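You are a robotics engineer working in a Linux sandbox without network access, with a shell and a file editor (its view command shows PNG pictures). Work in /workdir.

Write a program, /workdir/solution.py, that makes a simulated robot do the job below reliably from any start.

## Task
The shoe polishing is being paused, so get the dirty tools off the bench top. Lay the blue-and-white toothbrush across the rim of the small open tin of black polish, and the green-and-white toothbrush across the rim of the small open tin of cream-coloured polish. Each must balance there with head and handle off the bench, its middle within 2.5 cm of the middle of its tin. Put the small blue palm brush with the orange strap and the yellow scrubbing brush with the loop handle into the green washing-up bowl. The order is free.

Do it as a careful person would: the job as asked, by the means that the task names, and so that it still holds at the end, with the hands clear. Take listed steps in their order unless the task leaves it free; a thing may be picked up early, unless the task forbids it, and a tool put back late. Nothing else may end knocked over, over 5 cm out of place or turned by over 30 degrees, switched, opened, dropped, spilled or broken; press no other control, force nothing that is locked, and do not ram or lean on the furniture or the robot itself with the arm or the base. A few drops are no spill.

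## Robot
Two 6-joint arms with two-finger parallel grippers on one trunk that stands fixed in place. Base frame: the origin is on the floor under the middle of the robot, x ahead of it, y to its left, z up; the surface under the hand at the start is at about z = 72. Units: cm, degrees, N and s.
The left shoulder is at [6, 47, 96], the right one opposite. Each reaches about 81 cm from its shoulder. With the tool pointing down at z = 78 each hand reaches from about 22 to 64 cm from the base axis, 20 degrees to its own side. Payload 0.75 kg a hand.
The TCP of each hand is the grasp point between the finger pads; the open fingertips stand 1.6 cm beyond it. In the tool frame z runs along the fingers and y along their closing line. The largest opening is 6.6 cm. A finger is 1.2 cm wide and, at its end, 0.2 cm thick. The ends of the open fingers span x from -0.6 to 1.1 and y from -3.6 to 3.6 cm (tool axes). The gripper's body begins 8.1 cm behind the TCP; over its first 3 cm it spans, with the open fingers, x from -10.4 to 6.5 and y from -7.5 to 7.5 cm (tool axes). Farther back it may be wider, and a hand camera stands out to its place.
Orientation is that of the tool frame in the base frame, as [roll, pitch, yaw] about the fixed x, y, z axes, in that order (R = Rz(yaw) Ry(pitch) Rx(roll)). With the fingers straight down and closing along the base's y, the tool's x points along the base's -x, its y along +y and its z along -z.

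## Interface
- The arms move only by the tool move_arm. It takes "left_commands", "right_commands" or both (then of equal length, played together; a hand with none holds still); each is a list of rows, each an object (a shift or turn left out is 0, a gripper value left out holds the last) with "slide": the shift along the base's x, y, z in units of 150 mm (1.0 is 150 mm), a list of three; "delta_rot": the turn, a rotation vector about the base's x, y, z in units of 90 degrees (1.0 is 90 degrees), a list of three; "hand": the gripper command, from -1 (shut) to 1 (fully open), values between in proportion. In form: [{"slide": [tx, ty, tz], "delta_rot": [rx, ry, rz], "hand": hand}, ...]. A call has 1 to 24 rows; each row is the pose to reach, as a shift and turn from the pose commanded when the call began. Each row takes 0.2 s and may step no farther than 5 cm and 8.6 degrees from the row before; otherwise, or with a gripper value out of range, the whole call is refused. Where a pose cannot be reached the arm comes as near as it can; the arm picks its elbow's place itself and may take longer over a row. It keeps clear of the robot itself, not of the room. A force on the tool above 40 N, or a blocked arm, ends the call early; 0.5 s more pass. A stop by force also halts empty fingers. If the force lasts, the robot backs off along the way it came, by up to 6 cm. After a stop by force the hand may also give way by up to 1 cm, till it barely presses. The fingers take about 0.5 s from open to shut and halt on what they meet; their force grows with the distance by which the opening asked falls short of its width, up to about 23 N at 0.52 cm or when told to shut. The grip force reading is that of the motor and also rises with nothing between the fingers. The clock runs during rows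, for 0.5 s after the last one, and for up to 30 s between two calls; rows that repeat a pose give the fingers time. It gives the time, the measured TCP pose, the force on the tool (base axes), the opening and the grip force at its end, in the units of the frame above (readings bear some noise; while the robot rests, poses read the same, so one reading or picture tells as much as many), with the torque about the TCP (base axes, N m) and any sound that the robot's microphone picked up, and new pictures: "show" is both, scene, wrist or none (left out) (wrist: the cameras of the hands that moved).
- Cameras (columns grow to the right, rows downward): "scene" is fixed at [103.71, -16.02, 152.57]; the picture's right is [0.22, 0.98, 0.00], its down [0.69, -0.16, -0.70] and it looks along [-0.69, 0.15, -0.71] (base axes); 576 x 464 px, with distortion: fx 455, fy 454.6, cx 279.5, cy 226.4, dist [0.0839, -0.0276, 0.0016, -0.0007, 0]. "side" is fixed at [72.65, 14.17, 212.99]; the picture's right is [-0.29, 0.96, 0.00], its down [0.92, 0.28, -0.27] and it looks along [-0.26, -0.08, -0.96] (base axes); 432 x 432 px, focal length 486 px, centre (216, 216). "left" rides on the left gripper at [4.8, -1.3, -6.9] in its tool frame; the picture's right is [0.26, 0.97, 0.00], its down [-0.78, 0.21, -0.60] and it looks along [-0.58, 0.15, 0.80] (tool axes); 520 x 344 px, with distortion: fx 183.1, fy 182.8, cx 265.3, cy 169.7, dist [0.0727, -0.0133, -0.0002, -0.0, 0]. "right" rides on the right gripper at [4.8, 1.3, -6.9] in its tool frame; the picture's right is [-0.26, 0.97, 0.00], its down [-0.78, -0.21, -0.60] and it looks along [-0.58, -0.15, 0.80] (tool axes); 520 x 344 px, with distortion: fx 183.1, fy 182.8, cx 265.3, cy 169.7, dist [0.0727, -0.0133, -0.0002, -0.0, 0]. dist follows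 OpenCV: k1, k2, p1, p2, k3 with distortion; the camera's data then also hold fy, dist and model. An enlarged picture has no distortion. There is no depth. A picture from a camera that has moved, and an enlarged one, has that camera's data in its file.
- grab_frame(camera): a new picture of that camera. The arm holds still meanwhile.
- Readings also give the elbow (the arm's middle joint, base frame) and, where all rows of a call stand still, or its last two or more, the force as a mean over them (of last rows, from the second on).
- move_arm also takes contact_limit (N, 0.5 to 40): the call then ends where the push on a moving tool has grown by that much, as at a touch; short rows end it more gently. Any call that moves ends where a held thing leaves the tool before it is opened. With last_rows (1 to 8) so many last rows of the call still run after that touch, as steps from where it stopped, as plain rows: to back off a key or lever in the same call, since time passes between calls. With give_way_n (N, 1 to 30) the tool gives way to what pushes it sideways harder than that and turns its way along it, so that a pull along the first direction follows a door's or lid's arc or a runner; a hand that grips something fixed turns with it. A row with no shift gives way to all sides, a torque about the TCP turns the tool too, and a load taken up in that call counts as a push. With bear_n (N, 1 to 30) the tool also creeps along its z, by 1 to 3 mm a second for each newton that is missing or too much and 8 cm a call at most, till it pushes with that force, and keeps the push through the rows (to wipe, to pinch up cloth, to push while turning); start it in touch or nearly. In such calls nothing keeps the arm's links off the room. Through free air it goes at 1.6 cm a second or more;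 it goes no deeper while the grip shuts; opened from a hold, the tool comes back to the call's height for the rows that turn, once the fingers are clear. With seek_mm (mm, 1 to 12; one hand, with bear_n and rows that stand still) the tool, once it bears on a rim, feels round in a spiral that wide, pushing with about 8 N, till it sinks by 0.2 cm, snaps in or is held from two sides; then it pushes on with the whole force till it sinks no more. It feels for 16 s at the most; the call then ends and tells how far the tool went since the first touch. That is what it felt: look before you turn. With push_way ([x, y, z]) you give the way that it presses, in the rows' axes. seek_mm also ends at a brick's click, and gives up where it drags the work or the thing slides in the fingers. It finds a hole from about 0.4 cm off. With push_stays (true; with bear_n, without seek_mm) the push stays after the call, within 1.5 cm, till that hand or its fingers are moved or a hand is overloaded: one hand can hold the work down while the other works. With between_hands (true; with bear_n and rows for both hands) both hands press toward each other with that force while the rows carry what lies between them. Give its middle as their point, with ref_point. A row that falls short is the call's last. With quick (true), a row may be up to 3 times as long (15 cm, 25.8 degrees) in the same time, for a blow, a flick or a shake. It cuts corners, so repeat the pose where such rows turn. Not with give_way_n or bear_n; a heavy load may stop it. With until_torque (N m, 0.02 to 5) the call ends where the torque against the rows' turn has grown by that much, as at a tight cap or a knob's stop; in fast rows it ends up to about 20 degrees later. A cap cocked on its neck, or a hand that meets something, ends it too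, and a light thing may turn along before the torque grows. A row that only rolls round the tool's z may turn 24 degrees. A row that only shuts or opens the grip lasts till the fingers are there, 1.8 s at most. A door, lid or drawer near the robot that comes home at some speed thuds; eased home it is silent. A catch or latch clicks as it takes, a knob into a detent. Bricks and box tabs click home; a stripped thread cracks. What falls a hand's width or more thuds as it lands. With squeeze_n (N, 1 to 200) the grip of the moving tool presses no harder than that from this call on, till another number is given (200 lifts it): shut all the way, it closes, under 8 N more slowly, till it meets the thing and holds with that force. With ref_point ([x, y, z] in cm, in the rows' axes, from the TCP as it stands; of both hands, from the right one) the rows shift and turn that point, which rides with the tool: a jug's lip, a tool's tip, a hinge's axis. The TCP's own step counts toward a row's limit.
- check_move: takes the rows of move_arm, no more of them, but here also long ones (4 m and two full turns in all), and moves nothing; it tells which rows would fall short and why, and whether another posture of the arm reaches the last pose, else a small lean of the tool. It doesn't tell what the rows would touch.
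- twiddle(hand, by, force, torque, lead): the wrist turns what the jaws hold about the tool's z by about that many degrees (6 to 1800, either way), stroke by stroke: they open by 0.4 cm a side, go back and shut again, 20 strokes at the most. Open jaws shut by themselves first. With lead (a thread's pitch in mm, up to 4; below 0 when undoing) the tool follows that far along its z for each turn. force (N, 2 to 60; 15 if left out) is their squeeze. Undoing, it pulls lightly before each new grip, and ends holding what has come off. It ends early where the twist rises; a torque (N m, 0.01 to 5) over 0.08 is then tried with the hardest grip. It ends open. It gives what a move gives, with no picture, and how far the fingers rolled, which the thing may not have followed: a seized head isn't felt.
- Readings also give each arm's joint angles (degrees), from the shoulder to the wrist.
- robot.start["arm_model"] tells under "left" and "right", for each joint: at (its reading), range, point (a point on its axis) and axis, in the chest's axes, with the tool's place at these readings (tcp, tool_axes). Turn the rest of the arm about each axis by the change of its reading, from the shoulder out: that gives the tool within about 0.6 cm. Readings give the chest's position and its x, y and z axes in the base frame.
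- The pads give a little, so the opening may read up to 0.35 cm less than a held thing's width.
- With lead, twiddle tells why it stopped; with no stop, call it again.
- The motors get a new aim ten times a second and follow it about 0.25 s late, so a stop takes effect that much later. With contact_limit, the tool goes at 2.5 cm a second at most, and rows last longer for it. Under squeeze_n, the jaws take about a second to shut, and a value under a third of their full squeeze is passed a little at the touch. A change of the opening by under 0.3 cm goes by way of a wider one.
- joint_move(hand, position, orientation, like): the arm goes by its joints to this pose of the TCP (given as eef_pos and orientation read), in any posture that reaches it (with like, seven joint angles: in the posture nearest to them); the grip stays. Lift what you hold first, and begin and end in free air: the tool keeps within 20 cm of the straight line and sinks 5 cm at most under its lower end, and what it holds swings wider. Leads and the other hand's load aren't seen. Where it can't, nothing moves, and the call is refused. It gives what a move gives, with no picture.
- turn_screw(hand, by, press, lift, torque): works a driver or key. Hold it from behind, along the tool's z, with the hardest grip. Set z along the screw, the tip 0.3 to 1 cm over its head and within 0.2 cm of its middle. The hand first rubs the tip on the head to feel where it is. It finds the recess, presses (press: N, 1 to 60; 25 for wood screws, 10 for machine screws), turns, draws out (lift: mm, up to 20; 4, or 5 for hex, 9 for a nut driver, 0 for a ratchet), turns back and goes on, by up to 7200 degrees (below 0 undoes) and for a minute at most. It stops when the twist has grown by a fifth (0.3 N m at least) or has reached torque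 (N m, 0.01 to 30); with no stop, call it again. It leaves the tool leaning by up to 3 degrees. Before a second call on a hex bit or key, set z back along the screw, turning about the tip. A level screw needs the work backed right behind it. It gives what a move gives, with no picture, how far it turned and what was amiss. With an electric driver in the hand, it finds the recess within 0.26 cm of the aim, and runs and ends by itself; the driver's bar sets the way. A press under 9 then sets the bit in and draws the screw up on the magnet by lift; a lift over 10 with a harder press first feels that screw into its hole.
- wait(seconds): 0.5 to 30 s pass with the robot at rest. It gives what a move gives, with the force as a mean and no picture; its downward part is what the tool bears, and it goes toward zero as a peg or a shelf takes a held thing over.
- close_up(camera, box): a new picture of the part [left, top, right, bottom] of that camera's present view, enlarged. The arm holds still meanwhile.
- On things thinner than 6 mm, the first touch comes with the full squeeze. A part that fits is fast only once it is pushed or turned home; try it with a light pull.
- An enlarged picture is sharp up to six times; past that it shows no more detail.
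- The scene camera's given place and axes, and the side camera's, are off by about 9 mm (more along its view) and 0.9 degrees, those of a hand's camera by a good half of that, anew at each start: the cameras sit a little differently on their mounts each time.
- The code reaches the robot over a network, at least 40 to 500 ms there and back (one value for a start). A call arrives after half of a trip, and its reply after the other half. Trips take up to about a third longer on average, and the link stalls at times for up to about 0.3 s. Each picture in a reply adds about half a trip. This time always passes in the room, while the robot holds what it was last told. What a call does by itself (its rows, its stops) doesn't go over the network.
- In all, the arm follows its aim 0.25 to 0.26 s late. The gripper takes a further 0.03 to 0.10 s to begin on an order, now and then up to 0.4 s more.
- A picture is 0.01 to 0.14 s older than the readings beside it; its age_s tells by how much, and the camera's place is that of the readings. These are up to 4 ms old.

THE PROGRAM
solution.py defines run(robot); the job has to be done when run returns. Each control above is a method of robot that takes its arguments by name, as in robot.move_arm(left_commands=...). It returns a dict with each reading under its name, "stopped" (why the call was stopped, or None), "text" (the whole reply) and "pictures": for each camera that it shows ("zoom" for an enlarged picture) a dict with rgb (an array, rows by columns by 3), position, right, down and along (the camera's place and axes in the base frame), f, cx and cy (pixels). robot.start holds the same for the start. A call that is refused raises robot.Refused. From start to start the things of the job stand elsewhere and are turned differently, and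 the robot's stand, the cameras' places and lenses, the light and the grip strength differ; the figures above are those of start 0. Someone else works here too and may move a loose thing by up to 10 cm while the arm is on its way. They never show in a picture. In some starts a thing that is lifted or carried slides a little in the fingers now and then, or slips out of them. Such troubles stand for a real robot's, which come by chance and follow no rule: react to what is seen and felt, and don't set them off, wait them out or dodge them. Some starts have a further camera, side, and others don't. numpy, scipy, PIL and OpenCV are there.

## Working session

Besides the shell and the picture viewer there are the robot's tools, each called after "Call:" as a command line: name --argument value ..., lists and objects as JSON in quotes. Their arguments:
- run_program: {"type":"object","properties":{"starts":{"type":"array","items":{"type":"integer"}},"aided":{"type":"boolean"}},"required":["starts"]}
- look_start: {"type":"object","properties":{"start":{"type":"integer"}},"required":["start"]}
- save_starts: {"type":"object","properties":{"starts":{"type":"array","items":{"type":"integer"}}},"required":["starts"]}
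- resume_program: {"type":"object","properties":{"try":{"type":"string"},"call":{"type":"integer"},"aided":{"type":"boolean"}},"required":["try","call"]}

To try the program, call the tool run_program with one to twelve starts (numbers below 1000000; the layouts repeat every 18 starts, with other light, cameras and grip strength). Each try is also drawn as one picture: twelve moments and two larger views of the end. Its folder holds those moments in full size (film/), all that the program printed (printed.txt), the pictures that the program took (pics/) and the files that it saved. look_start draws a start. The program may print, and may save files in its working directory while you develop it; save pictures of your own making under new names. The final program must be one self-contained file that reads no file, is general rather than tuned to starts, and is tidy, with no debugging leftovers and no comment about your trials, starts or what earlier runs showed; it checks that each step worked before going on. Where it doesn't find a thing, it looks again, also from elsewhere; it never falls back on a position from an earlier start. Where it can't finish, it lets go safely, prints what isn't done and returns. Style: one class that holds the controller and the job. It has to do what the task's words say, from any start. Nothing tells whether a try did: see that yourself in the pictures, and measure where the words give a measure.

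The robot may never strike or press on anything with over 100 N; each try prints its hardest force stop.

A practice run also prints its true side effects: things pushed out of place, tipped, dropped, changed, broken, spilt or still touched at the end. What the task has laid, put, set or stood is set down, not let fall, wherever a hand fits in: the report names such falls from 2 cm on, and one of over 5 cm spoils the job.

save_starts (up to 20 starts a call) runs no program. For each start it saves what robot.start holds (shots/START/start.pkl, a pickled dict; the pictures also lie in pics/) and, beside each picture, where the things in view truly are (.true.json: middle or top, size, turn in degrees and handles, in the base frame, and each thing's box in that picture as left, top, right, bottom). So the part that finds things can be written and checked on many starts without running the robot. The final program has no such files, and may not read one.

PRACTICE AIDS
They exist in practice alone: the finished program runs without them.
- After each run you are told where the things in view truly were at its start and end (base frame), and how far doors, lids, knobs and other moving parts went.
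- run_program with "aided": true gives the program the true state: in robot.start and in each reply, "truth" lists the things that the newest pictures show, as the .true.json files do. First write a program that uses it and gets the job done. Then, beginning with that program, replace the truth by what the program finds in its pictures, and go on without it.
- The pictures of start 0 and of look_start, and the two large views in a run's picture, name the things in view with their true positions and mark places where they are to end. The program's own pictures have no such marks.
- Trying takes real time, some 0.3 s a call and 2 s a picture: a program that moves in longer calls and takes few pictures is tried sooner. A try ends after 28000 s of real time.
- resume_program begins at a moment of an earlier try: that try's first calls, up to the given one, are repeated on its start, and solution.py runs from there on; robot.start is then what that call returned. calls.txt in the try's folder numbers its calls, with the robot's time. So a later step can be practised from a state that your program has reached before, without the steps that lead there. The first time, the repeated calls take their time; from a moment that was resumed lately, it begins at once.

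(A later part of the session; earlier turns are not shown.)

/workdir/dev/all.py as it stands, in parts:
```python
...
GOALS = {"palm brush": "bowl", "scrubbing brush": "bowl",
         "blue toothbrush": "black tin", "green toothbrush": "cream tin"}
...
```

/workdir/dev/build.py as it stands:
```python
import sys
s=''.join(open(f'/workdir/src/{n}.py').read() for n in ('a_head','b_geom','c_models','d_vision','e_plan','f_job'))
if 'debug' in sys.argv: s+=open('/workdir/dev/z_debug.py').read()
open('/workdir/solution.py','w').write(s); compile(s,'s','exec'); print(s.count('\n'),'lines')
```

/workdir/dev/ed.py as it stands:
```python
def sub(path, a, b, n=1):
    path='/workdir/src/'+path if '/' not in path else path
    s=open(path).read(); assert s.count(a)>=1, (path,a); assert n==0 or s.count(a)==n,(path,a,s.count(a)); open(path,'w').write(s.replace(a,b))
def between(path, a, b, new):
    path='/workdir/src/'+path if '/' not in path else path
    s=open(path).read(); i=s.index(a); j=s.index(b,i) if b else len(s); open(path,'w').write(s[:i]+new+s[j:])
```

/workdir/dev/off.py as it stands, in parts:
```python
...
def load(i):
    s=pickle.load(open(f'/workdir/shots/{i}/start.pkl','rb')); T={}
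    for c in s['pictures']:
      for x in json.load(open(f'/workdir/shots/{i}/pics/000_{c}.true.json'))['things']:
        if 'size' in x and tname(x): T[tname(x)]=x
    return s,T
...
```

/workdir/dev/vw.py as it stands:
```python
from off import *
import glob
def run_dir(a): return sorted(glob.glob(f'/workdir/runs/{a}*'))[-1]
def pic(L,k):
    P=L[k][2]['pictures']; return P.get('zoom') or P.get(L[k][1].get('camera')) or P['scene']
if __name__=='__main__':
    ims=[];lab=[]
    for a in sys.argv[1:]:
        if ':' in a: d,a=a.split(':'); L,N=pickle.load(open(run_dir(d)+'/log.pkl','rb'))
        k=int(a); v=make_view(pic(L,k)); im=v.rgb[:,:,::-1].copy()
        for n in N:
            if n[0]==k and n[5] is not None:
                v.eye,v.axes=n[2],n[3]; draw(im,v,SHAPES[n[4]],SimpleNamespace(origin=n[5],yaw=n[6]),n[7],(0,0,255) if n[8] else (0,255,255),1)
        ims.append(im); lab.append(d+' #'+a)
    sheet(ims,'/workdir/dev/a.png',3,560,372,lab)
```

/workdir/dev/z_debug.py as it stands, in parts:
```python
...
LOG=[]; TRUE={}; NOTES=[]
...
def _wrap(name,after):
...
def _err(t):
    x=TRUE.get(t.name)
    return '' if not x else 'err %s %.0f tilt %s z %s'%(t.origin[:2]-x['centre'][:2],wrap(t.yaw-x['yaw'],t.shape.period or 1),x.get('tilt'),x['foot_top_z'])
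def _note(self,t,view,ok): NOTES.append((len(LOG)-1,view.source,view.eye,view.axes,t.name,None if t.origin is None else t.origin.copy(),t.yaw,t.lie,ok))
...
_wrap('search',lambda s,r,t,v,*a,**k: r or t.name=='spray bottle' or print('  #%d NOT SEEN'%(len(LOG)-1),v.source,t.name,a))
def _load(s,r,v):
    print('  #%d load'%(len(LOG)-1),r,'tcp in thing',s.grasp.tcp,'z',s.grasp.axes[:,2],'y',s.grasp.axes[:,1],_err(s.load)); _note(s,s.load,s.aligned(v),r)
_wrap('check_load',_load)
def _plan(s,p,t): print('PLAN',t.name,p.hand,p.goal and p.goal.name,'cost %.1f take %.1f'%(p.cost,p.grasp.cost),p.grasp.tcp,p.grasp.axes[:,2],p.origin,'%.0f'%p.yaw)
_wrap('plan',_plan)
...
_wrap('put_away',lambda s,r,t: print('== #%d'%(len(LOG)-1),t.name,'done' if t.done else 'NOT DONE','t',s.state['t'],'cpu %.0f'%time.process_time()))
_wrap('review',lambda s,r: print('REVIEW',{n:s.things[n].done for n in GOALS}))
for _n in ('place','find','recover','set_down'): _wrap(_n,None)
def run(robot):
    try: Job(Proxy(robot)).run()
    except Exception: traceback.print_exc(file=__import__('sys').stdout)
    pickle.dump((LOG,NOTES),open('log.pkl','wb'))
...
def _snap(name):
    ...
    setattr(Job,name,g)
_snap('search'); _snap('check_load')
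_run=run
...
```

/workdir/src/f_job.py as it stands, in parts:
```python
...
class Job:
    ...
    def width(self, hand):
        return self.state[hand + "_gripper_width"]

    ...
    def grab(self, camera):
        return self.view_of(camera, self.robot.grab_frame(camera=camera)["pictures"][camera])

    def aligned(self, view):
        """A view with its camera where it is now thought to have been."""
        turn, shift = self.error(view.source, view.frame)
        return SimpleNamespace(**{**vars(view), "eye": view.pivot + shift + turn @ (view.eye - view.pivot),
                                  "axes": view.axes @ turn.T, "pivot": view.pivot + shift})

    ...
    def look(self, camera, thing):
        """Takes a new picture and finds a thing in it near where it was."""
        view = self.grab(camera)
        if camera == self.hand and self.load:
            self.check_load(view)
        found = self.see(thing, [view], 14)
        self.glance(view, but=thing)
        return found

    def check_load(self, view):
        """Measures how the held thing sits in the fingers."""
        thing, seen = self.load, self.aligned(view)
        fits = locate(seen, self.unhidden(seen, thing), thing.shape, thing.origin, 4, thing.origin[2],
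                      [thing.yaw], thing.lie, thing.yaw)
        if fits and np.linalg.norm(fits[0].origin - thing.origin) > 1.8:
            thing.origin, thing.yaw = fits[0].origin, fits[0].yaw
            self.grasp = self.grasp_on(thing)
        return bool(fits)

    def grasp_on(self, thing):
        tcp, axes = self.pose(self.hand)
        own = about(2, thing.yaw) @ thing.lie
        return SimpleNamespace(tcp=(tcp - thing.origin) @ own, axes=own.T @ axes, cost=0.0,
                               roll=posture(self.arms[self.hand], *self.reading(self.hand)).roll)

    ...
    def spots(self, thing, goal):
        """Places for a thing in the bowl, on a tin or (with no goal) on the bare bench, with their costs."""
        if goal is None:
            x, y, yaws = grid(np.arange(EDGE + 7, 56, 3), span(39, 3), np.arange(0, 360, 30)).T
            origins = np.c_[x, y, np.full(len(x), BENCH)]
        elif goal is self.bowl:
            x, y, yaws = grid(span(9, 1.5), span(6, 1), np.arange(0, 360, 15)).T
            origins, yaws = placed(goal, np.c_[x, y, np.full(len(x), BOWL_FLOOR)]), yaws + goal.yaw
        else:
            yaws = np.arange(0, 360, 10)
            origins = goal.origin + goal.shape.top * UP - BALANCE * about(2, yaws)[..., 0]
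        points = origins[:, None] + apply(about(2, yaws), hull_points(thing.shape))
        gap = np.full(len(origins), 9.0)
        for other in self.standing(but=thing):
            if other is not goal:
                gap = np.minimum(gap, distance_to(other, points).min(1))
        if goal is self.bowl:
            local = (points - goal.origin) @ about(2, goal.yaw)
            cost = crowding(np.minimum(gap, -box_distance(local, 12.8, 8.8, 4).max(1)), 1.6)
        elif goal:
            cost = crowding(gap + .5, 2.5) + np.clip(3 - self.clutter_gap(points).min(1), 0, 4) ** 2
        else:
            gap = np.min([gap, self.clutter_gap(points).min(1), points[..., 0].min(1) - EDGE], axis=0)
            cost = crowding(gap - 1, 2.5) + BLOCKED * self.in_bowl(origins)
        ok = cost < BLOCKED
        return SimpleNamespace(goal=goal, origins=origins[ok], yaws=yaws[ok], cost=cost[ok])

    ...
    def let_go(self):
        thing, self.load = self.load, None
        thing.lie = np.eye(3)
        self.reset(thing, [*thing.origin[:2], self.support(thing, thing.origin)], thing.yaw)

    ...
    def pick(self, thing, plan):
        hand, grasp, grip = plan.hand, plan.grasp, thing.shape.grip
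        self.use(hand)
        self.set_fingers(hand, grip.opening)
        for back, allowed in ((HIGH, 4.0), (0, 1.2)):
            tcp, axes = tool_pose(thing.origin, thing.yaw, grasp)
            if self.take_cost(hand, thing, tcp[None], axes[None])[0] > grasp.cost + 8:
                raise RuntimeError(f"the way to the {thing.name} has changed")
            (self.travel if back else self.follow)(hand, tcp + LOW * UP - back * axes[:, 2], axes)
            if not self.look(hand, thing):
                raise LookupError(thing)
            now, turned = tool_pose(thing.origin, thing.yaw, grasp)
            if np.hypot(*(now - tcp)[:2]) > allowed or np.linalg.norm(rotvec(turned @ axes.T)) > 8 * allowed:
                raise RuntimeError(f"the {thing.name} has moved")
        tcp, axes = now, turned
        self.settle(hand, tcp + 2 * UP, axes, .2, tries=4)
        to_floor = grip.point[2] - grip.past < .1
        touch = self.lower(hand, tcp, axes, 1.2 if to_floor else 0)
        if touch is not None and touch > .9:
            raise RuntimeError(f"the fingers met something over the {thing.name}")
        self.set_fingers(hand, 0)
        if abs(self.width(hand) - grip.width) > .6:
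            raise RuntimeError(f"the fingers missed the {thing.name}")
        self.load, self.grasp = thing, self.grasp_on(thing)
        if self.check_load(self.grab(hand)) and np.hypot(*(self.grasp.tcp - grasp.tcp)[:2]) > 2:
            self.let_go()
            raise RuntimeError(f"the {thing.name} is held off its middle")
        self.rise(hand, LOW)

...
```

Call:
run_program --starts '[1,2,3,4]' --aided true

```text
start 1: the program ran to its end; ended at 719 s after 427 calls; force stops 0; side effects: none; picture: runs/006_start1/film.png
truly, at the start (base frame, cm): toothbrush middle [42.2, 37.9, 72.8], turned -90.0 degrees; tin of black polish middle [50.3, 39.6, 73.0], turned 113.0 degrees; toothbrush middle [37.5, -31.5, 72.8], turned -90.0 degrees; tin of clear polish middle [50.1, -22.8, 73.0], turned 165.0 degrees; blue palm brush middle [30.2, 32.8, 73.4], turned 24.0 degrees; washing up bowl middle [40.0, 0.0, 79.5], turned -90.0 degrees; scrubbing brush middle [29.0, -38.4, 76.2], turned -72.0 degrees
truly, at the end (base frame, cm): toothbrush middle [50.3, 39.0, 74.8], turned -80.0 degrees; tin of black polish middle [50.4, 39.4, 73.0], turned 113.0 degrees; toothbrush middle [50.2, -23.1, 74.8], turned -101.0 degrees; tin of clear polish middle [50.2, -22.8, 73.0], turned 166.0 degrees; blue palm brush middle [37.2, 3.4, 73.8], turned 24.0 degrees; washing up bowl middle [38.6, -1.3, 79.5], turned -95.0 degrees; scrubbing brush middle [33.8, -7.6, 80.7], turned -154.0 degrees; shoe cleaner spray trigger middle [55.9, -48.1, 90.0], turned to -0.0 degrees (shut 0.0, open 20.0); shoe cleaner spray middle [57.0, -51.0, 83.2], turned -70.0 degrees; sponge middle [60.0, -40.0, 73.6]
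truly, parts that move: shoe cleaner spray trigger turns from 0 (shut) to 20 (open) degrees: -0 at the start, -0 to -0 on the way, -0 at the end
 w6.63 
  #408 NOT SEEN right scrubbing brush (14,)
!! #408 pick LookupError scrubbing brush
      #409 t695.0 r n11 d[-0.38 -1.05  7.73] ->[23.62, -10.1, 98.5] F[0.2, 0.2, -8.9] w6.63 
  #410 NOT SEEN right scrubbing brush (18,)
      #411 t699.6 r n16 d[  9.38 -34.9    7.5 ] ->[32.88, -44.95, 107.14] F[-4.3, 0.4, -8.9] w6.63 
  #417 NOT SEEN scene scrubbing brush (None,)
  #417 seen scene scrubbing brush [24.6 -8.8 72. ] 189 q0.77 v1.00 c1.00  err [-9.41 -1.23] -17 tilt 72 z [71.6, 89.8] [-0.   -0.69 -0.29 -0.15  0.36 -0.12]
PLAN scrubbing brush right bowl cost 35.0 take 34.5 [-0.85  0.    7.15] [-0.14  0.   -0.99] [39.08 -5.15 72.5 ] 223
      #418 t707.5 r n2 d[0 0 0] ->[32.92, -44.97, 107.29] F[-0.5, 1.0, -2.9] w6.63 
      #419 t711.7 r n17 d[ -8.92  36.09 -15.23] ->[23.98, -9.29, 92.12] F[-5.7, -13.6, -0.1] w6.63 
  #420 NOT SEEN right scrubbing brush (14,)
!! #420 pick LookupError scrubbing brush
== #420 scrubbing brush NOT DONE t 711.7 cpu 123
      #421 t716.7 r n17 d[  8.99 -35.74  13.88] ->[33.01, -44.52, 106.13] F[-10.2, 0.3, -9.0] w6.63 
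  #427 seen side bowl [39.07 -1.03 72.  ] 84 q0.86 v1.00 c1.00  err [0.63 0.6 ] 3 tilt 0 z [72.0, 87.0] [-0.28 -0.23  0.13  0.28  0.43 -0.08]
  #427 seen side palm brush [37.75  3.59 72.5 ] 26 q0.94 v1.00 c0.84  err [0.51 0.23] 3 tilt 0 z [72.4, 75.3] [-0.28 -0.23  0.13  0.28  0.43 -0.08]
  #427 NOT SEEN scene black tin (14,)
  #427 NOT SEEN side black tin (14,)
  #427 seen side black tin [50.61 39.51 72.  ] 0 q0.79 v0.73 c0.90  err [0.29 0.04] 0 tilt 0 z [72.0, 74.0] [-0.29 -0.23  0.12  0.28  0.44 -0.08]
  #427 NOT SEEN scene blue toothbrush (14,)
  #427 NOT SEEN side blue toothbrush (14,)
  #427 seen side blue toothbrush [50.54 39.11 74.  ] -80 q0.88 v1.00 c1.00  err [ 0.27 -0.  ] -0 tilt 4 z [73.9, 75.7] [-0.29 -0.23  0.12  0.29  0.45 -0.1 ]
  #427 NOT SEEN scene cream tin (14,)
  #427 NOT SEEN side cream tin (14,)
  #427 seen side cream tin [ 50.56 -22.31  72.  ] 0 q0.96 v0.75 c1.00  err [0.33 0.53] -0 tilt 0 z [72.0, 74.0] [-0.29 -0.23  0.11  0.29  0.45 -0.1 ]
  #427 NOT SEEN scene green toothbrush (14,)
  #427 NOT SEEN side green toothbrush (14,)
  #427 seen side green toothbrush [ 50.54 -22.66  74.  ] -101 q0.84 v0.94 c0.98  err [0.29 0.39] -1 tilt 4 z [73.9, 75.7] [-0.29 -0.23  0.11  0.29  0.44 -0.1 ]
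REVIEW {'palm brush': True, 'scrubbing brush': False, 'blue toothbrush': np.True_, 'green toothbrush': np.True_}
Not done: the scrubbing brush isn't at the bowl (the scrubbing brush isn't where it was).

start 2: the program ran to its end; ended at 224 s after 159 calls; force stops 0; side effects: none; picture: runs/006_start2/film.png
truly, at the start (base frame, cm): toothbrush middle [48.2, 28.6, 72.8], turned -90.0 degrees; tin of black polish middle [58.8, 21.6, 73.0], turned 86.0 degrees; toothbrush middle [51.5, -40.2, 72.8], turned -90.0 degrees; tin of clear polish middle [65.9, -26.3, 73.0], turned 106.0 degrees; blue palm brush middle [31.4, 27.0, 73.4], turned -176.0 degrees; washing up bowl middle [37.5, -6.1, 79.5], turned -92.0 degrees; scrubbing brush middle [34.7, -47.8, 76.2], turned -91.0 degrees
truly, at the end (base frame, cm): toothbrush middle [58.2, 21.4, 74.8], turned -80.0 degrees; tin of black polish middle [58.8, 21.6, 73.0], turned 86.0 degrees; toothbrush middle [66.6, -26.8, 74.8], turned -10.0 degrees; tin of clear polish middle [66.0, -26.3, 73.0], turned 106.0 degrees; blue palm brush middle [40.7, -1.5, 73.8], turned 116.0 degrees; washing up bowl middle [37.5, -6.1, 79.5], turned -92.0 degrees; scrubbing brush middle [36.8, -9.5, 76.6], turned -62.0 degrees; shoe cleaner spray trigger middle [61.0, -53.1, 90.0], turned to -0.0 degrees (shut 0.0, open 20.0); shoe cleaner spray middle [62.0, -56.0, 83.2], turned -70.0 degrees
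truly, parts that move: shoe cleaner spray trigger turns from 0 (shut) to 20 (open) degrees: -0 at the start, -0 to -0 on the way, -0 at the end
   0.   0.28] ->[64.64, -26.35, 75.85] F[3.8, 3.0, 0.5] w1.26 
  #148 touch 0.3298120990239113
      #149 t215.9 r n2 d[0 0 0] ->[64.51, -26.49, 75.77] F[0.7, -1.5, 0.1] w3.48 
      #150 t217.5 r n5 d[0. 0. 5.] ->[63.76, -26.74, 78.23] F[-0.1, -0.6, -9.5] w3.48 
      #151 t218.7 r n3 d[0.75 0.25 2.54] ->[64.89, -26.32, 81.03] F[25.7, 10.9, -5.6] w3.48 
  #152 seen right green toothbrush [ 66.85 -26.89  74.  ] -10 q0.85 v0.69 c0.99  err [ 0.25 -0.09] -0 tilt 16 z [73.8, 75.8] [-2.03  0.87  0.87  0.05  0.11 -0.04]
== #152 green toothbrush done t 218.7 cpu 16
      #153 t223.4 r n18 d[-31.93 -18.84  25.01] ->[33.97, -44.8, 108.47] F[7.4, 0.8, -3.8] w3.48 
  #159 NOT SEEN scene bowl (14,)
  #159 seen side bowl [37.44 -6.14 72.  ] 88 q0.89 v1.00 c1.00  err [ 0.03 -0.13] -1 tilt 0 z [72.0, 87.0] [ 0.27  0.62  0.23 -0.25  0.06  0.13]
  #159 NOT SEEN scene palm brush (14,)
  #159 NOT SEEN scene palm brush (14,)
  #159 NOT SEEN scene palm brush (14,)
  #159 seen side palm brush [40.78 -1.42 72.5 ] -64 q0.94 v1.00 c0.85  err [ 0.12 -0.19] -1 tilt 0 z [72.4, 75.3] [ 0.23  0.61  0.28 -0.25  0.    0.13]
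  #159 NOT SEEN scene bowl (14,)
  #159 seen side bowl [37.44 -6.33 72.  ] 88 q0.89 v1.00 c1.00  err [-0.   -0.24] -1 tilt 0 z [72.0, 87.0] [ 0.23  0.61  0.27 -0.25  0.    0.13]
  #159 seen side scrubbing brush [36.92 -9.7  72.5 ] 298 q0.92 v1.00 c0.92  err [-0.06 -0.19] -1 tilt 0 z [72.4, 80.8] [ 0.23  0.63  0.25 -0.27  0.01  0.17]
  #159 NOT SEEN scene black tin (14,)
  #159 NOT SEEN side black tin (14,)
  #159 seen side black tin [58.88 22.01 72.  ] -0 q0.83 v0.74 c1.00  err [-0.04  0.28] -0 tilt 0 z [72.0, 74.0] [ 0.21  0.65  0.26 -0.26  0.02  0.12]
  #159 NOT SEEN scene blue toothbrush (14,)
  #159 NOT SEEN side blue toothbrush (14,)
  #159 seen side blue toothbrush [57.95 21.13 74.  ] -81 q0.89 v1.00 c1.00  err [-0.19  0.11] -0 tilt 4 z [73.9, 75.7] [ 0.25  0.63  0.31 -0.28  0.02  0.22]
  #159 NOT SEEN scene cream tin (14,)
  #159 NOT SEEN side cream tin (14,)
  #159 seen side cream tin [ 65.92 -26.21  72.  ] 0 q0.92 v0.74 c1.00  err [-0.2   0.08] 0 tilt 0 z [72.0, 74.0] [ 0.25  0.64  0.29 -0.27  0.01  0.2 ]
  #159 NOT SEEN scene green toothbrush (14,)
  #159 NOT SEEN side green toothbrush (14,)
  #159 seen side green toothbrush [ 66.49 -26.71  74.  ] -10 q0.84 v0.93 c0.87  err [0.09 0.  ] 0 tilt 16 z [73.8, 75.8] [ 0.24  0.62  0.31 -0.28  0.01  0.26]
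REVIEW {'palm brush': True, 'scrubbing brush': True, 'blue toothbrush': np.True_, 'green toothbrush': np.True_}

start 3: the program ran to its end; ended at 264 s after 187 calls; force stops 0; side effects: none; picture: runs/006_start3/film.png
truly, at the start (base frame, cm): toothbrush middle [41.9, 26.2, 72.8], turned -90.0 degrees; tin of black polish middle [52.9, 28.1, 73.0], turned 63.0 degrees; toothbrush middle [50.9, -38.1, 72.8], turned -90.0 degrees; tin of clear polish middle [68.1, -30.5, 73.0], turned -8.0 degrees; blue palm brush middle [33.0, 22.4, 73.4], turned 64.0 degrees; washing up bowl middle [45.0, -12.6, 79.5], turned 3.0 degrees; scrubbing brush middle [33.2, -44.3, 76.2], turned 100.0 degrees; shoe cleaner spray trigger middle [61.0, -53.1, 90.0], turned to -0.0 degrees (shut 0.0, open 20.0)
truly, at the end (base frame, cm): toothbrush middle [52.9, 27.8, 74.8], turned -79.0 degrees; tin of black polish middle [52.9, 28.1, 73.0], turned 63.0 degrees; toothbrush middle [67.8, -31.0, 74.8], turned -151.0 degrees; tin of clear polish middle [68.2, -30.4, 73.0], turned -8.0 degrees; blue palm brush middle [51.0, -9.2, 73.8], turned 47.0 degrees; washing up bowl middle [45.0, -12.6, 79.5], turned 3.0 degrees; scrubbing brush middle [41.6, -13.0, 76.6], turned 137.0 degrees; shoe cleaner spray trigger middle [61.0, -53.1, 90.0], turned to -0.0 degrees (shut 0.0, open 20.0); shoe cleaner spray middle [62.0, -56.0, 83.2], turned -70.0 degrees
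truly, parts that move: shoe cleaner spray trigger turns from 0 (shut) to 20 (open) degrees: -0 at the start, -0 to -0 on the way, -0 at the end
28357143472681
      #176 t254.0 r n2 d[0 0 0] ->[68.28, -30.25, 75.53] F[5.3, 0.8, 0.0] w3.42 
      #177 t255.5 r n5 d[-0.  0.  5.] ->[67.73, -30.35, 78.34] F[-5.4, -1.9, -8.4] w3.42 
      #178 t256.7 r n3 d[0.55 0.1  2.19] ->[68.35, -30.22, 80.44] F[5.2, 0.8, -8.1] w3.42 
  #179 seen right green toothbrush [ 67.62 -30.78  74.  ] -150 q0.86 v1.00 c1.00  err [-0.18  0.22] 1 tilt 16 z [73.8, 75.8] [ 2.65  1.21 -3.28  0.05  0.09 -0.01]
== #179 green toothbrush done t 256.7 cpu 24
      #180 t262.0 r n22 d[-33.68 -13.83  23.44] ->[36.15, -43.54, 106.94] F[14.1, 1.8, 5.2] w3.42 
      #181 t263.4 r n4 d[-1.71 -1.05  2.13] ->[34.34, -44.7, 109.05] F[9.2, 0.6, 0.6] w3.42 
  #187 seen side bowl [ 44.64 -12.58  72.  ] 2 q0.88 v1.00 c1.00  err [-0.54  0.01] 0 tilt 0 z [72.0, 87.0] [ 0.35  0.27  0.05 -0.14  0.12  0.08]
  #187 NOT SEEN scene palm brush (14,)
  #187 NOT SEEN scene palm brush (14,)
  #187 NOT SEEN scene palm brush (14,)
  #187 seen side palm brush [50.78 -9.16 72.5 ] 48 q0.94 v1.00 c0.85  err [-0.34  0.25] -0 tilt 0 z [72.4, 75.3] [ 0.37  0.29  0.05 -0.15  0.13  0.08]
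  #187 seen side bowl [ 44.53 -12.56  72.  ] 2 q0.88 v1.00 c1.00  err [-0.54  0.04] 0 tilt 0 z [72.0, 87.0] [ 0.38  0.28  0.06 -0.16  0.13  0.08]
  #187 NOT SEEN scene scrubbing brush (14,)
  #187 seen side scrubbing brush [ 41.38 -13.05  72.5 ] 137 q0.96 v1.00 c1.00  err [-0.18  0.08] 0 tilt 0 z [72.4, 80.8] [ 0.38  0.29  0.05 -0.16  0.14  0.08]
  #187 NOT SEEN scene black tin (14,)
  #187 NOT SEEN side black tin (14,)
  #187 seen side black tin [52.34 28.59 72.  ] -0 q0.82 v0.60 c1.00  err [-0.47  0.33] -0 tilt 0 z [72.0, 74.0] [ 0.36  0.29  0.02 -0.16  0.16  0.06]
  #187 NOT SEEN scene blue toothbrush (14,)
  #187 NOT SEEN side blue toothbrush (14,)
  #187 seen side blue toothbrush [52.22 28.2  74.  ] -79 q0.88 v1.00 c1.00  err [-0.39  0.  ] -0 tilt 4 z [73.9, 75.7] [ 0.31  0.3  -0.08 -0.17  0.21  0.  ]
  #187 NOT SEEN scene cream tin (14,)
  #187 NOT SEEN side cream tin (14,)
  #187 seen side cream tin [ 68.09 -30.22  72.  ] -0 q0.94 v0.78 c1.00  err [-0.11  0.18] -0 tilt 0 z [72.0, 74.0] [ 0.31  0.3  -0.08 -0.17  0.21  0.  ]
  #187 NOT SEEN scene green toothbrush (14,)
  #187 NOT SEEN side green toothbrush (14,)
  #187 seen side green toothbrush [ 67.73 -30.85  74.  ] -151 q0.86 v1.00 c0.96  err [-0.14  0.19] 1 tilt 16 z [73.8, 75.8] [ 0.31  0.31 -0.09 -0.18  0.22 -0.03]
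REVIEW {'palm brush': True, 'scrubbing brush': True, 'blue toothbrush': np.True_, 'green toothbrush': np.True_}

start 4: the program ran to its end; ended at 224 s after 151 calls; force stops 0; side effects: none; picture: runs/006_start4/film.png
truly, at the start (base frame, cm): toothbrush middle [42.8, 43.7, 72.8], turned -90.0 degrees; tin of black polish middle [49.8, 36.8, 73.0], turned 68.0 degrees; toothbrush middle [41.5, -26.6, 72.8], turned -90.0 degrees; tin of clear polish middle [52.8, -22.2, 73.0], turned -173.0 degrees; blue palm brush middle [35.1, 29.3, 73.4], turned 136.0 degrees; washing up bowl middle [41.6, 0.8, 79.5], turned -179.0 degrees; scrubbing brush middle [28.2, -22.6, 76.2], turned 133.0 degrees
truly, at the end (base frame, cm): toothbrush middle [48.9, 36.3, 74.8], turned -100.0 degrees; tin of black polish middle [49.6, 36.8, 73.0], turned 68.0 degrees; toothbrush middle [52.9, -22.7, 74.8], turned -110.0 degrees; tin of clear polish middle [52.8, -22.2, 73.0], turned -173.0 degrees; blue palm brush middle [43.1, 2.1, 73.8], turned 121.0 degrees; washing up bowl middle [41.6, 0.8, 79.5], turned -179.0 degrees; scrubbing brush middle [35.3, 0.5, 76.6], turned 120.0 degrees; shoe cleaner spray trigger middle [56.0, -43.1, 90.0], turned to -0.0 degrees (shut 0.0, open 20.0); shoe cleaner spray middle [57.0, -46.0, 83.2], turned -70.0 degrees; sponge middle [60.0, -35.0, 73.6]
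truly, parts that move: shoe cleaner spray trigger turns from 0 (shut) to 20 (open) degrees: -0 at the start, -0 to -0 on the way, -0 at the end
   #139 t211.8 r n3 d[ 0.01 -0.    0.74] ->[53.23, -21.41, 75.55] F[-7.0, -3.8, 1.6] w1.21 
      #140 t213.1 r n3 d[ 0.01 -0.    0.26] ->[53.15, -21.46, 75.55] F[-8.3, -4.0, -0.1] w1.21 
  #140 touch -0.12170879981707117
      #141 t214.3 r n2 d[0 0 0] ->[53.09, -21.51, 75.57] F[-12.0, -5.8, 1.3] w3.42 
      #142 t216.0 r n5 d[ 0.01 -0.    5.  ] ->[52.68, -21.77, 78.77] F[-3.3, -1.1, -8.5] w3.42 
      #143 t217.3 r n3 d[0.42 0.25 1.8 ] ->[53.26, -21.39, 80.65] F[-4.9, -1.3, -7.1] w3.42 
  #144 seen right green toothbrush [ 52.89 -22.86  74.  ] -110 q0.84 v0.78 c1.00  err [-0.01 -0.16] -0 tilt 4 z [73.9, 75.7] [ 2.31  1.47  0.17 -0.13 -0.24  0.07]
== #144 green toothbrush done t 217.3 cpu 16
      #145 t222.4 r n19 d[-20.16 -23.36  25.28] ->[34.18, -44.24, 107.55] F[2.6, 1.2, -6.0] w3.42 
  #151 seen side bowl [41.51  0.52 72.  ] 1 q0.90 v1.00 c1.00  err [-0.25 -0.13] -0 tilt 0 z [72.0, 87.0] [-0.11 -0.17  0.12  0.02  0.    0.03]
  #151 seen scene palm brush [43.26  1.88 72.5 ] 122 q0.95 v1.00 c0.80  err [-0.08 -0.32] -1 tilt 0 z [72.4, 75.3] [ 0.16 -0.78 -0.51  0.2   0.23 -0.42]
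  #151 seen side bowl [41.4   0.57 72.  ] 1 q0.90 v1.00 c1.00  err [-0.28 -0.15] -0 tilt 0 z [72.0, 87.0] [-0.11 -0.16  0.08  0.01  0.01  0.04]
  #151 seen scene scrubbing brush [35.01  0.59 72.5 ] 121 q0.96 v0.98 c1.00  err [-0.01 -0.16] 0 tilt 0 z [72.4, 80.8] [ 0.17 -0.8  -0.52  0.18  0.19 -0.48]
  #151 NOT SEEN scene black tin (14,)
  #151 NOT SEEN side black tin (14,)
  #151 seen side black tin [49.5  37.25 72.  ] 0 q0.86 v0.78 c1.00  err [0.   0.23] 0 tilt 0 z [72.0, 74.0] [-0.14 -0.19  0.03  0.01 -0.   -0.01]
  #151 NOT SEEN scene blue toothbrush (14,)
  #151 NOT SEEN side blue toothbrush (14,)
  #151 seen side blue toothbrush [48.89 36.38 74.  ] -100 q0.88 v1.00 c1.00  err [0.03 0.36] 0 tilt 16 z [73.8, 75.8] [-0.12 -0.19  0.04  0.02  0.01  0.05]
  #151 NOT SEEN scene cream tin (14,)
  #151 NOT SEEN side cream tin (14,)
  #151 seen scene cream tin [ 53.08 -22.4   72.  ] -0 q0.94 v0.80 c1.00  err [ 0.22 -0.14] -0 tilt 0 z [72.0, 74.0] [ 0.18 -0.81 -0.51  0.18  0.2  -0.49]
  #151 NOT SEEN scene green toothbrush (14,)
  #151 NOT SEEN side green toothbrush (14,)
  #151 NOT SEEN side green toothbrush (14,)
  #151 seen scene green toothbrush [ 53.12 -22.87  74.  ] -110 q0.86 v1.00 c0.92  err [ 0.09 -0.16] 0 tilt 4 z [73.9, 75.7] [ 0.18 -0.81 -0.52  0.15  0.2  -0.52]
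REVIEW {'palm brush': True, 'scrubbing brush': True, 'blue toothbrush': np.True_, 'green toothbrush': np.True_}
```

```bash
cd /workdir; grep -n "PLAN\|!!\|==\|touch\|load" runs/006_start1/printed.txt | cut -c1-200 | head -40
```

```text
11:PLAN palm brush left bowl cost 0.9 take 0.1 [0.26 0.   2.09] [ 0.14  0.   -0.99] [39.01  4.76 72.5 ] 391
21:  #13 touch None
23:  #15 load True tcp in thing [0.06 0.22 1.99] z [ 0.13  0.01 -0.99] y [-0.    1.    0.01] err [0.61 0.18] 0 tilt 0 z [72.0, 74.9]
31:  #21 load True tcp in thing [0.06 0.22 1.99] z [ 0.13  0.01 -0.99] y [-0.    1.    0.01] err [0.74 0.31] 3 tilt 1 z [90.9, 94.0]
46:  #34 touch -0.25664572306786226
51:== #38 palm brush done t 69.1 cpu 11
52:PLAN scrubbing brush right bowl cost 1.6 take 0.1 [-0.15  0.    7.15] [ 0.14  0.   -0.99] [40.19 -4.03 72.5 ] 406
65:  #50 touch None
67:  #52 load True tcp in thing [-0.12  0.01  7.23] z [ 0.14  0.   -0.99] y [0. 1. 0.] err [0.25 0.27] 1 tilt 0 z [72.0, 80.4]
75:  #58 load True tcp in thing [4.43 0.   7.35] z [ 0.14 -0.01 -0.99] y [0.06 1.   0.  ] err [-2.81 -3.96] 3 tilt 3 z [89.1, 98.5]
82:  #64 load True tcp in thing [4.44 0.   7.35] z [ 0.14 -0.01 -0.99] y [0.06 1.   0.  ] err [4.16 2.15] 4 tilt 3 z [88.6, 97.5]
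97:  #77 touch 0.5472170918967549
102:!! #81 place LookupError scrubbing brush
109:PLAN scrubbing brush right bowl cost 1.6 take 0.5 [-0.9  0.   7.2] [-0.28  0.   -0.96] [40.19 -4.34 72.5 ] 226
113:!! #94 pick LookupError scrubbing brush
119:PLAN scrubbing brush right bowl cost 1.7 take 0.7 [-0.9  0.   7.2] [-0.28  0.   -0.96] [40.17 -4.35 72.5 ] 226
123:!! #106 pick LookupError scrubbing brush
129:PLAN scrubbing brush right bowl cost 2.5 take 1.4 [-0.9  0.   7.2] [-0.28  0.   -0.96] [40.13 -4.38 72.5 ] 225
133:!! #118 pick LookupError scrubbing brush
139:PLAN scrubbing brush right bowl cost 3.1 take 2.0 [-0.9  0.   7.2] [-0.28  0.   -0.96] [40.1  -4.42 72.5 ] 225
143:!! #130 pick LookupError scrubbing brush
149:PLAN scrubbing brush right bowl cost 3.6 take 2.0 [-0.94  0.    7.26] [-0.41  0.   -0.91] [40.06 -2.96 72.5 ] 210
153:!! #142 pick LookupError scrubbing brush
159:PLAN scrubbing brush right bowl cost 3.6 take 2.0 [-0.94  0.    7.26] [-0.41  0.   -0.91] [40.03 -2.99 72.5 ] 210
163:!! #154 pick LookupError scrubbing brush
169:PLAN scrubbing brush right bowl cost 3.6 take 2.0 [-0.94  0.    7.26] [-0.41  0.   -0.91] [40.   -3.02 72.5 ] 210
173:!! #166 pick LookupError scrubbing brush
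174:== #166 scrubbing brush NOT DONE t 291.2 cpu 46
175:PLAN blue toothbrush left black tin cost 0.0 take 0.0 [-1.9  0.   1.6] [ 0.  0. -1.] [51.07 39.23 74.  ] 270
189:  #179 touch 0.02612089280891894
191:  #181 load True tcp in thing [-1.94 -0.27  1.66] z [ 0.   -0.01 -1.  ] y [-0.   -1.    0.01] err [0.58 0.03] 0 tilt 6 z [72.0, 73.8]
198:  #186 load True tcp in thing [-1.94 -0.27  1.66] z [ 0.   -0.01 -1.  ] y [-0.   -1.    0.01] err [0.65 0.1 ] 1 tilt 6 z [79.2, 81.3]
210:  #195 touch -0.06362174321712644
215:== #199 blue toothbrush done t 342.1 cpu 48
216:PLAN green toothbrush right cream tin cost 0.5 take 0.4 [-0.99  0.    1.61] [-0.28  0.   -0.96] [ 50.61 -22.73  74.  ] 260
230:  #212 touch -0.12663519959107816
232:  #214 load True tcp in thing [-0.91 -0.06  1.51] z [-0.27 -0.01 -0.96] y [-0.    1.   -0.01] err [0.25 0.46] 1 tilt 0 z [72.0, 73.7]
237:  #217 load True tcp in thing [-0.91 -0.06  1.51] z [-0.27 -0.01 -0.96] y [-0.    1.   -0.01] err [0.25 0.25] 0 tilt 2 z [79.6, 81.9]
251:  #228 touch -0.17422278987692152
256:== #232 green toothbrush done t 393.0 cpu 49
```

View /workdir/runs/006_start1/film.png

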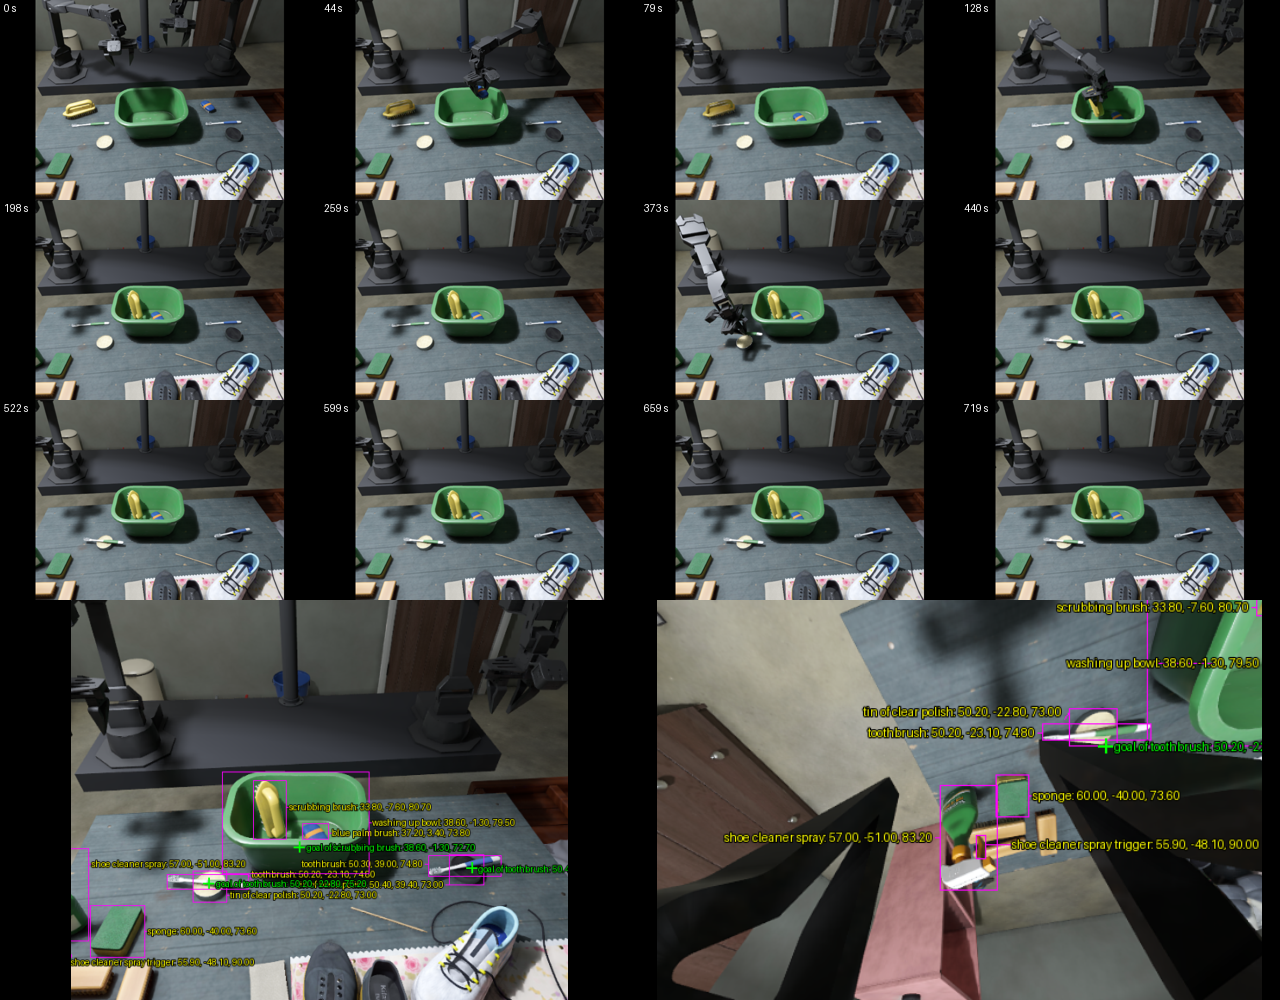

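```bash
cd /workdir; export OMP_NUM_THREADS=1; grep -h "load " runs/006_start[234]/printed.txt | cut -c1-170; cd dev; python3 vw.py 006_start1:15 21 52 58 64 181 186 214 217
```

```text
  #17 load True tcp in thing [ 0.24 -0.18  2.5 ] z [ 0.27  0.17 -0.95] y [0.   0.99 0.17] err [-0.34  0.03] 2 tilt 1 z [72.0, 75.0]
  #23 load True tcp in thing [ 0.24 -0.18  2.5 ] z [ 0.27  0.17 -0.95] y [0.   0.99 0.17] err [-0.02 -0.16] -1 tilt 2 z [90.0, 93.3]
  #52 load True tcp in thing [-0.23 -0.04  7.18] z [ 0. -0. -1.] y [-0.01  1.   -0.  ] err [-0.    0.01] -2 tilt 0 z [72.0, 80.4]
  #58 load True tcp in thing [-0.23 -0.04  7.18] z [ 0. -0. -1.] y [-0.01  1.   -0.  ] err [-0.58  0.46] -1 tilt 1 z [90.6, 99.3]
  #93 load True tcp in thing [-2.07 -0.34  1.9 ] z [ 0.13 -0.02 -0.99] y [ 0.   -1.    0.02] err [0.53 0.2 ] 1 tilt 2 z [72.0, 73.7]
  #97 load True tcp in thing [-2.07 -0.34  1.9 ] z [ 0.13 -0.02 -0.99] y [ 0.   -1.    0.02] err [0.25 0.18] -1 tilt 1 z [80.0, 82.0]
  #134 load True tcp in thing [-1.81 -0.43  1.49] z [ 0.41 -0.02 -0.91] y [-0.01  1.   -0.02] err [0.05 0.09] -0 tilt 10 z [71.9, 73.9]
  #140 load True tcp in thing [-1.81 -0.43  1.49] z [ 0.41 -0.02 -0.91] y [-0.01  1.   -0.02] err [-0.08  0.29] 0 tilt 10 z [78.9, 80.9]
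  #17 load True tcp in thing [-0.36 -0.12  2.1 ] z [-0. -0. -1.] y [-0. -1.  0.] err [-0.25 -0.15] 1 tilt 0 z [72.0, 74.9]
  #48 load True tcp in thing [0.21 0.12 2.23] z [ 0.41  0.   -0.91] y [-0.01  1.    0.  ] err [-0.37  0.05] 1 tilt 0 z [72.0, 74.9]
  #54 load True tcp in thing [0.21 0.12 2.23] z [ 0.41  0.   -0.91] y [-0.01  1.    0.  ] err [-0.24 -0.01] 0 tilt 2 z [92.3, 95.4]
  #88 load True tcp in thing [-0.23  0.05  7.03] z [ 0.  0. -1.] y [0. 1. 0.] err [0.14 0.12] 2 tilt 0 z [72.0, 80.4]
  #94 load True tcp in thing [-0.23  0.05  7.03] z [ 0.  0. -1.] y [0. 1. 0.] err [0.04 0.31] 0 tilt 1 z [90.8, 99.6]
  #127 load False tcp in thing [-1.39 -0.1   1.58] z [ 0.   -0.01 -1.  ] y [ 0.    1.   -0.01] err [-0.21  0.09] 0 tilt 1 z [72.0, 73.7]
  #131 load False tcp in thing [-1.39 -0.1   1.58] z [ 0.   -0.01 -1.  ] y [ 0.    1.   -0.01] err [-0.19  0.15] -0 tilt 3 z [80.0, 82.0]
  #162 load True tcp in thing [-0.82  0.07  1.32] z [-0.4   0.   -0.91] y [ 0.01  1.   -0.  ] err [-0.29  0.13] 1 tilt 8 z [71.9, 73.8]
  #167 load True tcp in thing [-0.82  0.07  1.32] z [-0.4   0.   -0.91] y [ 0.01  1.   -0.  ] err [-0.17  0.49] 0 tilt 10 z [79.9, 81.8]
  #17 load True tcp in thing [-0.19  0.08  2.02] z [-0.14  0.   -0.99] y [-0. -1. -0.] err [ 0.21 -0.42] -0 tilt 0 z [72.0, 74.9]
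  #22 load True tcp in thing [-0.19  0.08  2.02] z [-0.14  0.   -0.99] y [-0. -1. -0.] err [-0.02 -0.63] -1 tilt 2 z [90.6, 93.8]
  #55 load True tcp in thing [-0.17 -0.07  7.26] z [ 0.27 -0.   -0.96] y [ 0.01  1.   -0.  ] err [ 0.11 -0.49] 1 tilt 0 z [72.0, 80.4]
  #61 load True tcp in thing [-0.17 -0.07  7.26] z [ 0.27 -0.   -0.96] y [ 0.01  1.   -0.  ] err [ 0.2  -0.17] -2 tilt 1 z [90.6, 99.2]
  #95 load True tcp in thing [-1.89 -0.23  1.6 ] z [ 0.   -0.01 -1.  ] y [ 0.   -1.    0.01] err [0.1  0.19] 0 tilt 8 z [71.9, 73.8]
  #100 load True tcp in thing [-1.89 -0.23  1.6 ] z [ 0.   -0.01 -1.  ] y [ 0.   -1.    0.01] err [0.18 0.05] 1 tilt 8 z [79.1, 81.0]
  #127 load False tcp in thing [-1.24 -0.09  1.71] z [ 0.01 -0.01 -1.  ] y [ 0.    1.   -0.01] err [ 0.09 -0.15] 1 tilt 1 z [72.0, 73.8]
  #131 load False tcp in thing [-1.24 -0.09  1.71] z [ 0.01 -0.01 -1.  ] y [ 0.    1.   -0.01] err [ 0.03 -0.24] -1 tilt 1 z [79.8, 81.9]
```

View /workdir/dev/a.png

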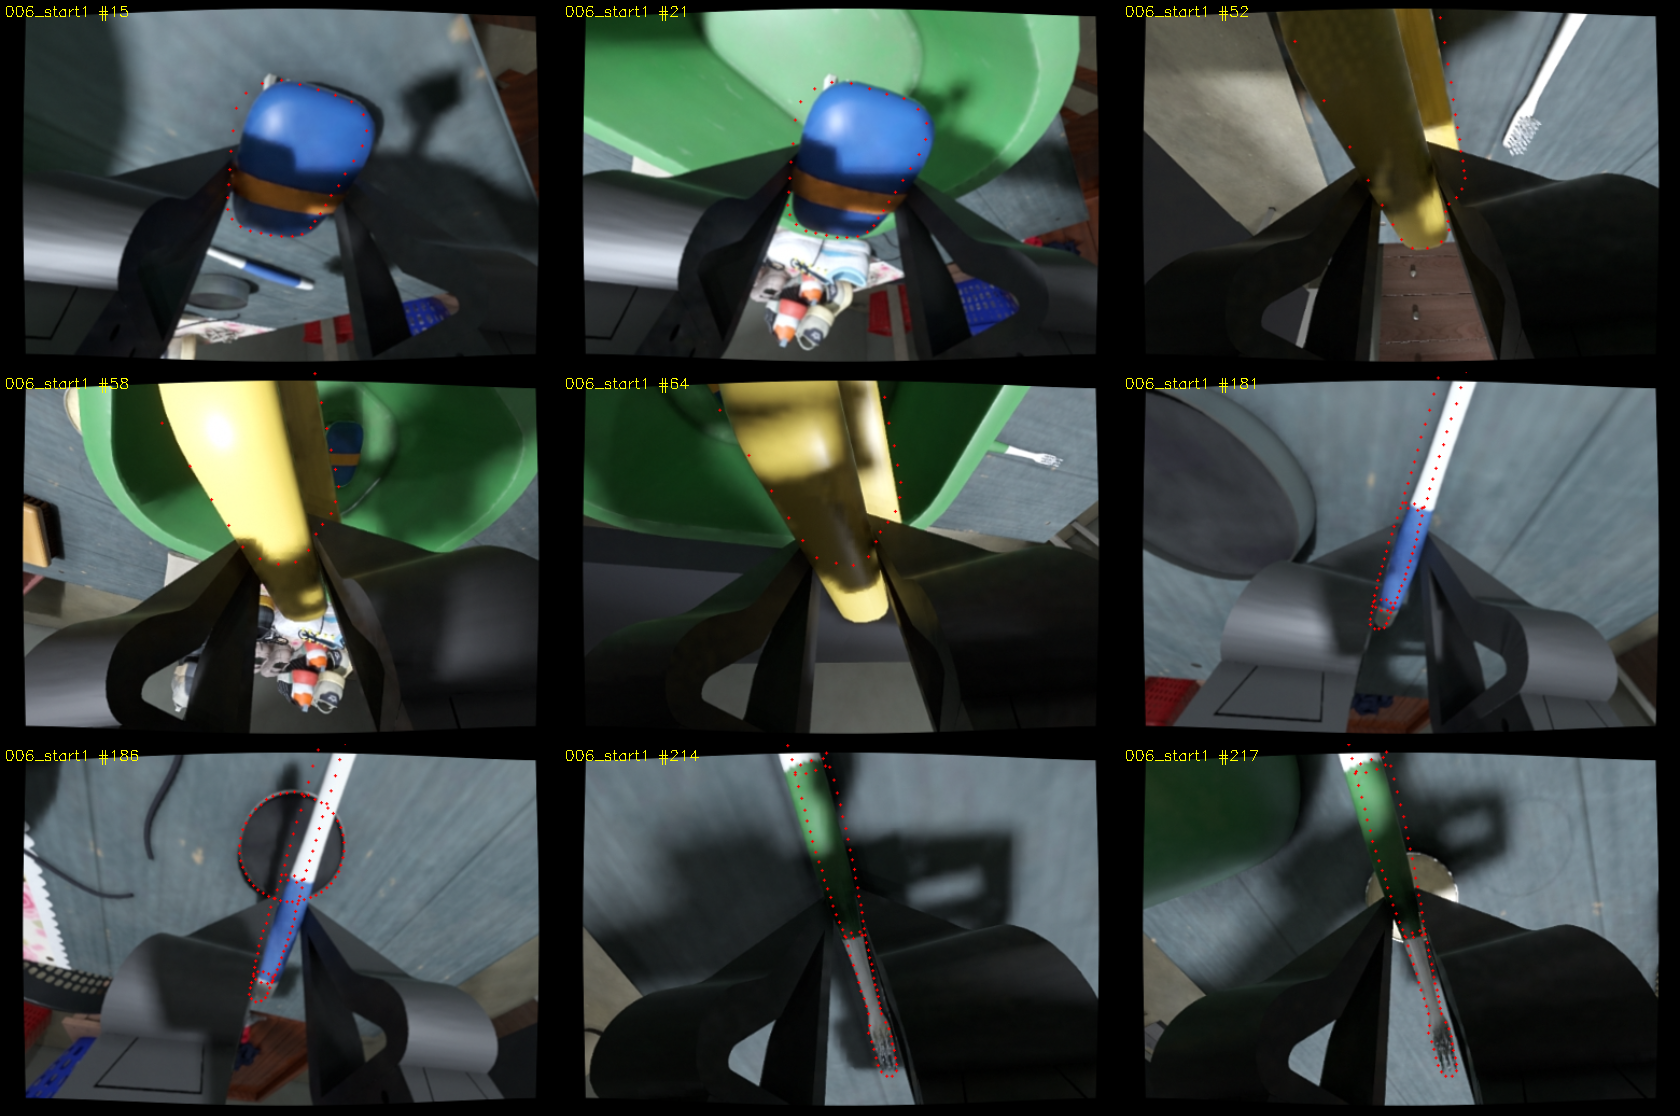

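```bash
cd /workdir/dev; export OMP_NUM_THREADS=1; grep -h "!!" ../runs/006_start[234]/printed.txt; python3 - <<'E'
from ed import *
between('f_job.py','    def check_load(self','    def grasp_on(','')
sub('f_job.py','''        if camera == self.hand and self.load:
            self.check_load(view)
''','')
sub('f_job.py','''        if self.check_load(self.grab(hand)) and np.hypot(*(self.grasp.tcp - grasp.tcp)[:2]) > 2:
            self.let_go()
            raise RuntimeError(f"the {thing.name} is held off its middle")
''','')
sub('f_job.py','''            if goal is self.bowl:
                self.check_load(self.grab(hand))
''','')
D='/workdir/dev/z_debug.py'
between(D,'def _load(','def _plan(','''def _load(s,v,cam):
    if s.load:
        print('  #%d load'%(len(LOG)-1),cam,'at',s.load.origin,'w',s.width(s.hand),_err(s.load)); _note(s,s.load,s.aligned(v),False)
_wrap('grab',_load)
''')
sub(D,"_snap('search'); _snap('check_load')","_snap('search')")
sub(D,"LOG=[];","import builtins\n_F=open('dbg.txt','w',buffering=1)\ndef print(*a,**k):\n    builtins.print(*a,file=_F)\n    if str(a[0]).startswith(('!!','Not done','A step','REVIEW')): builtins.print(*a)\nLOG=[];")
sub(D,"traceback.print_exc(file=__import__('sys').stdout)","print('!!',traceback.format_exc())")
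sub(D,"print('REVIEW',{n:s.things[n].done for n in GOALS})","print('REVIEW',[n for n in GOALS if not s.things[n].done])")
E
cd ..; python3 dev/build.py debug
```

```text
1334 lines
```

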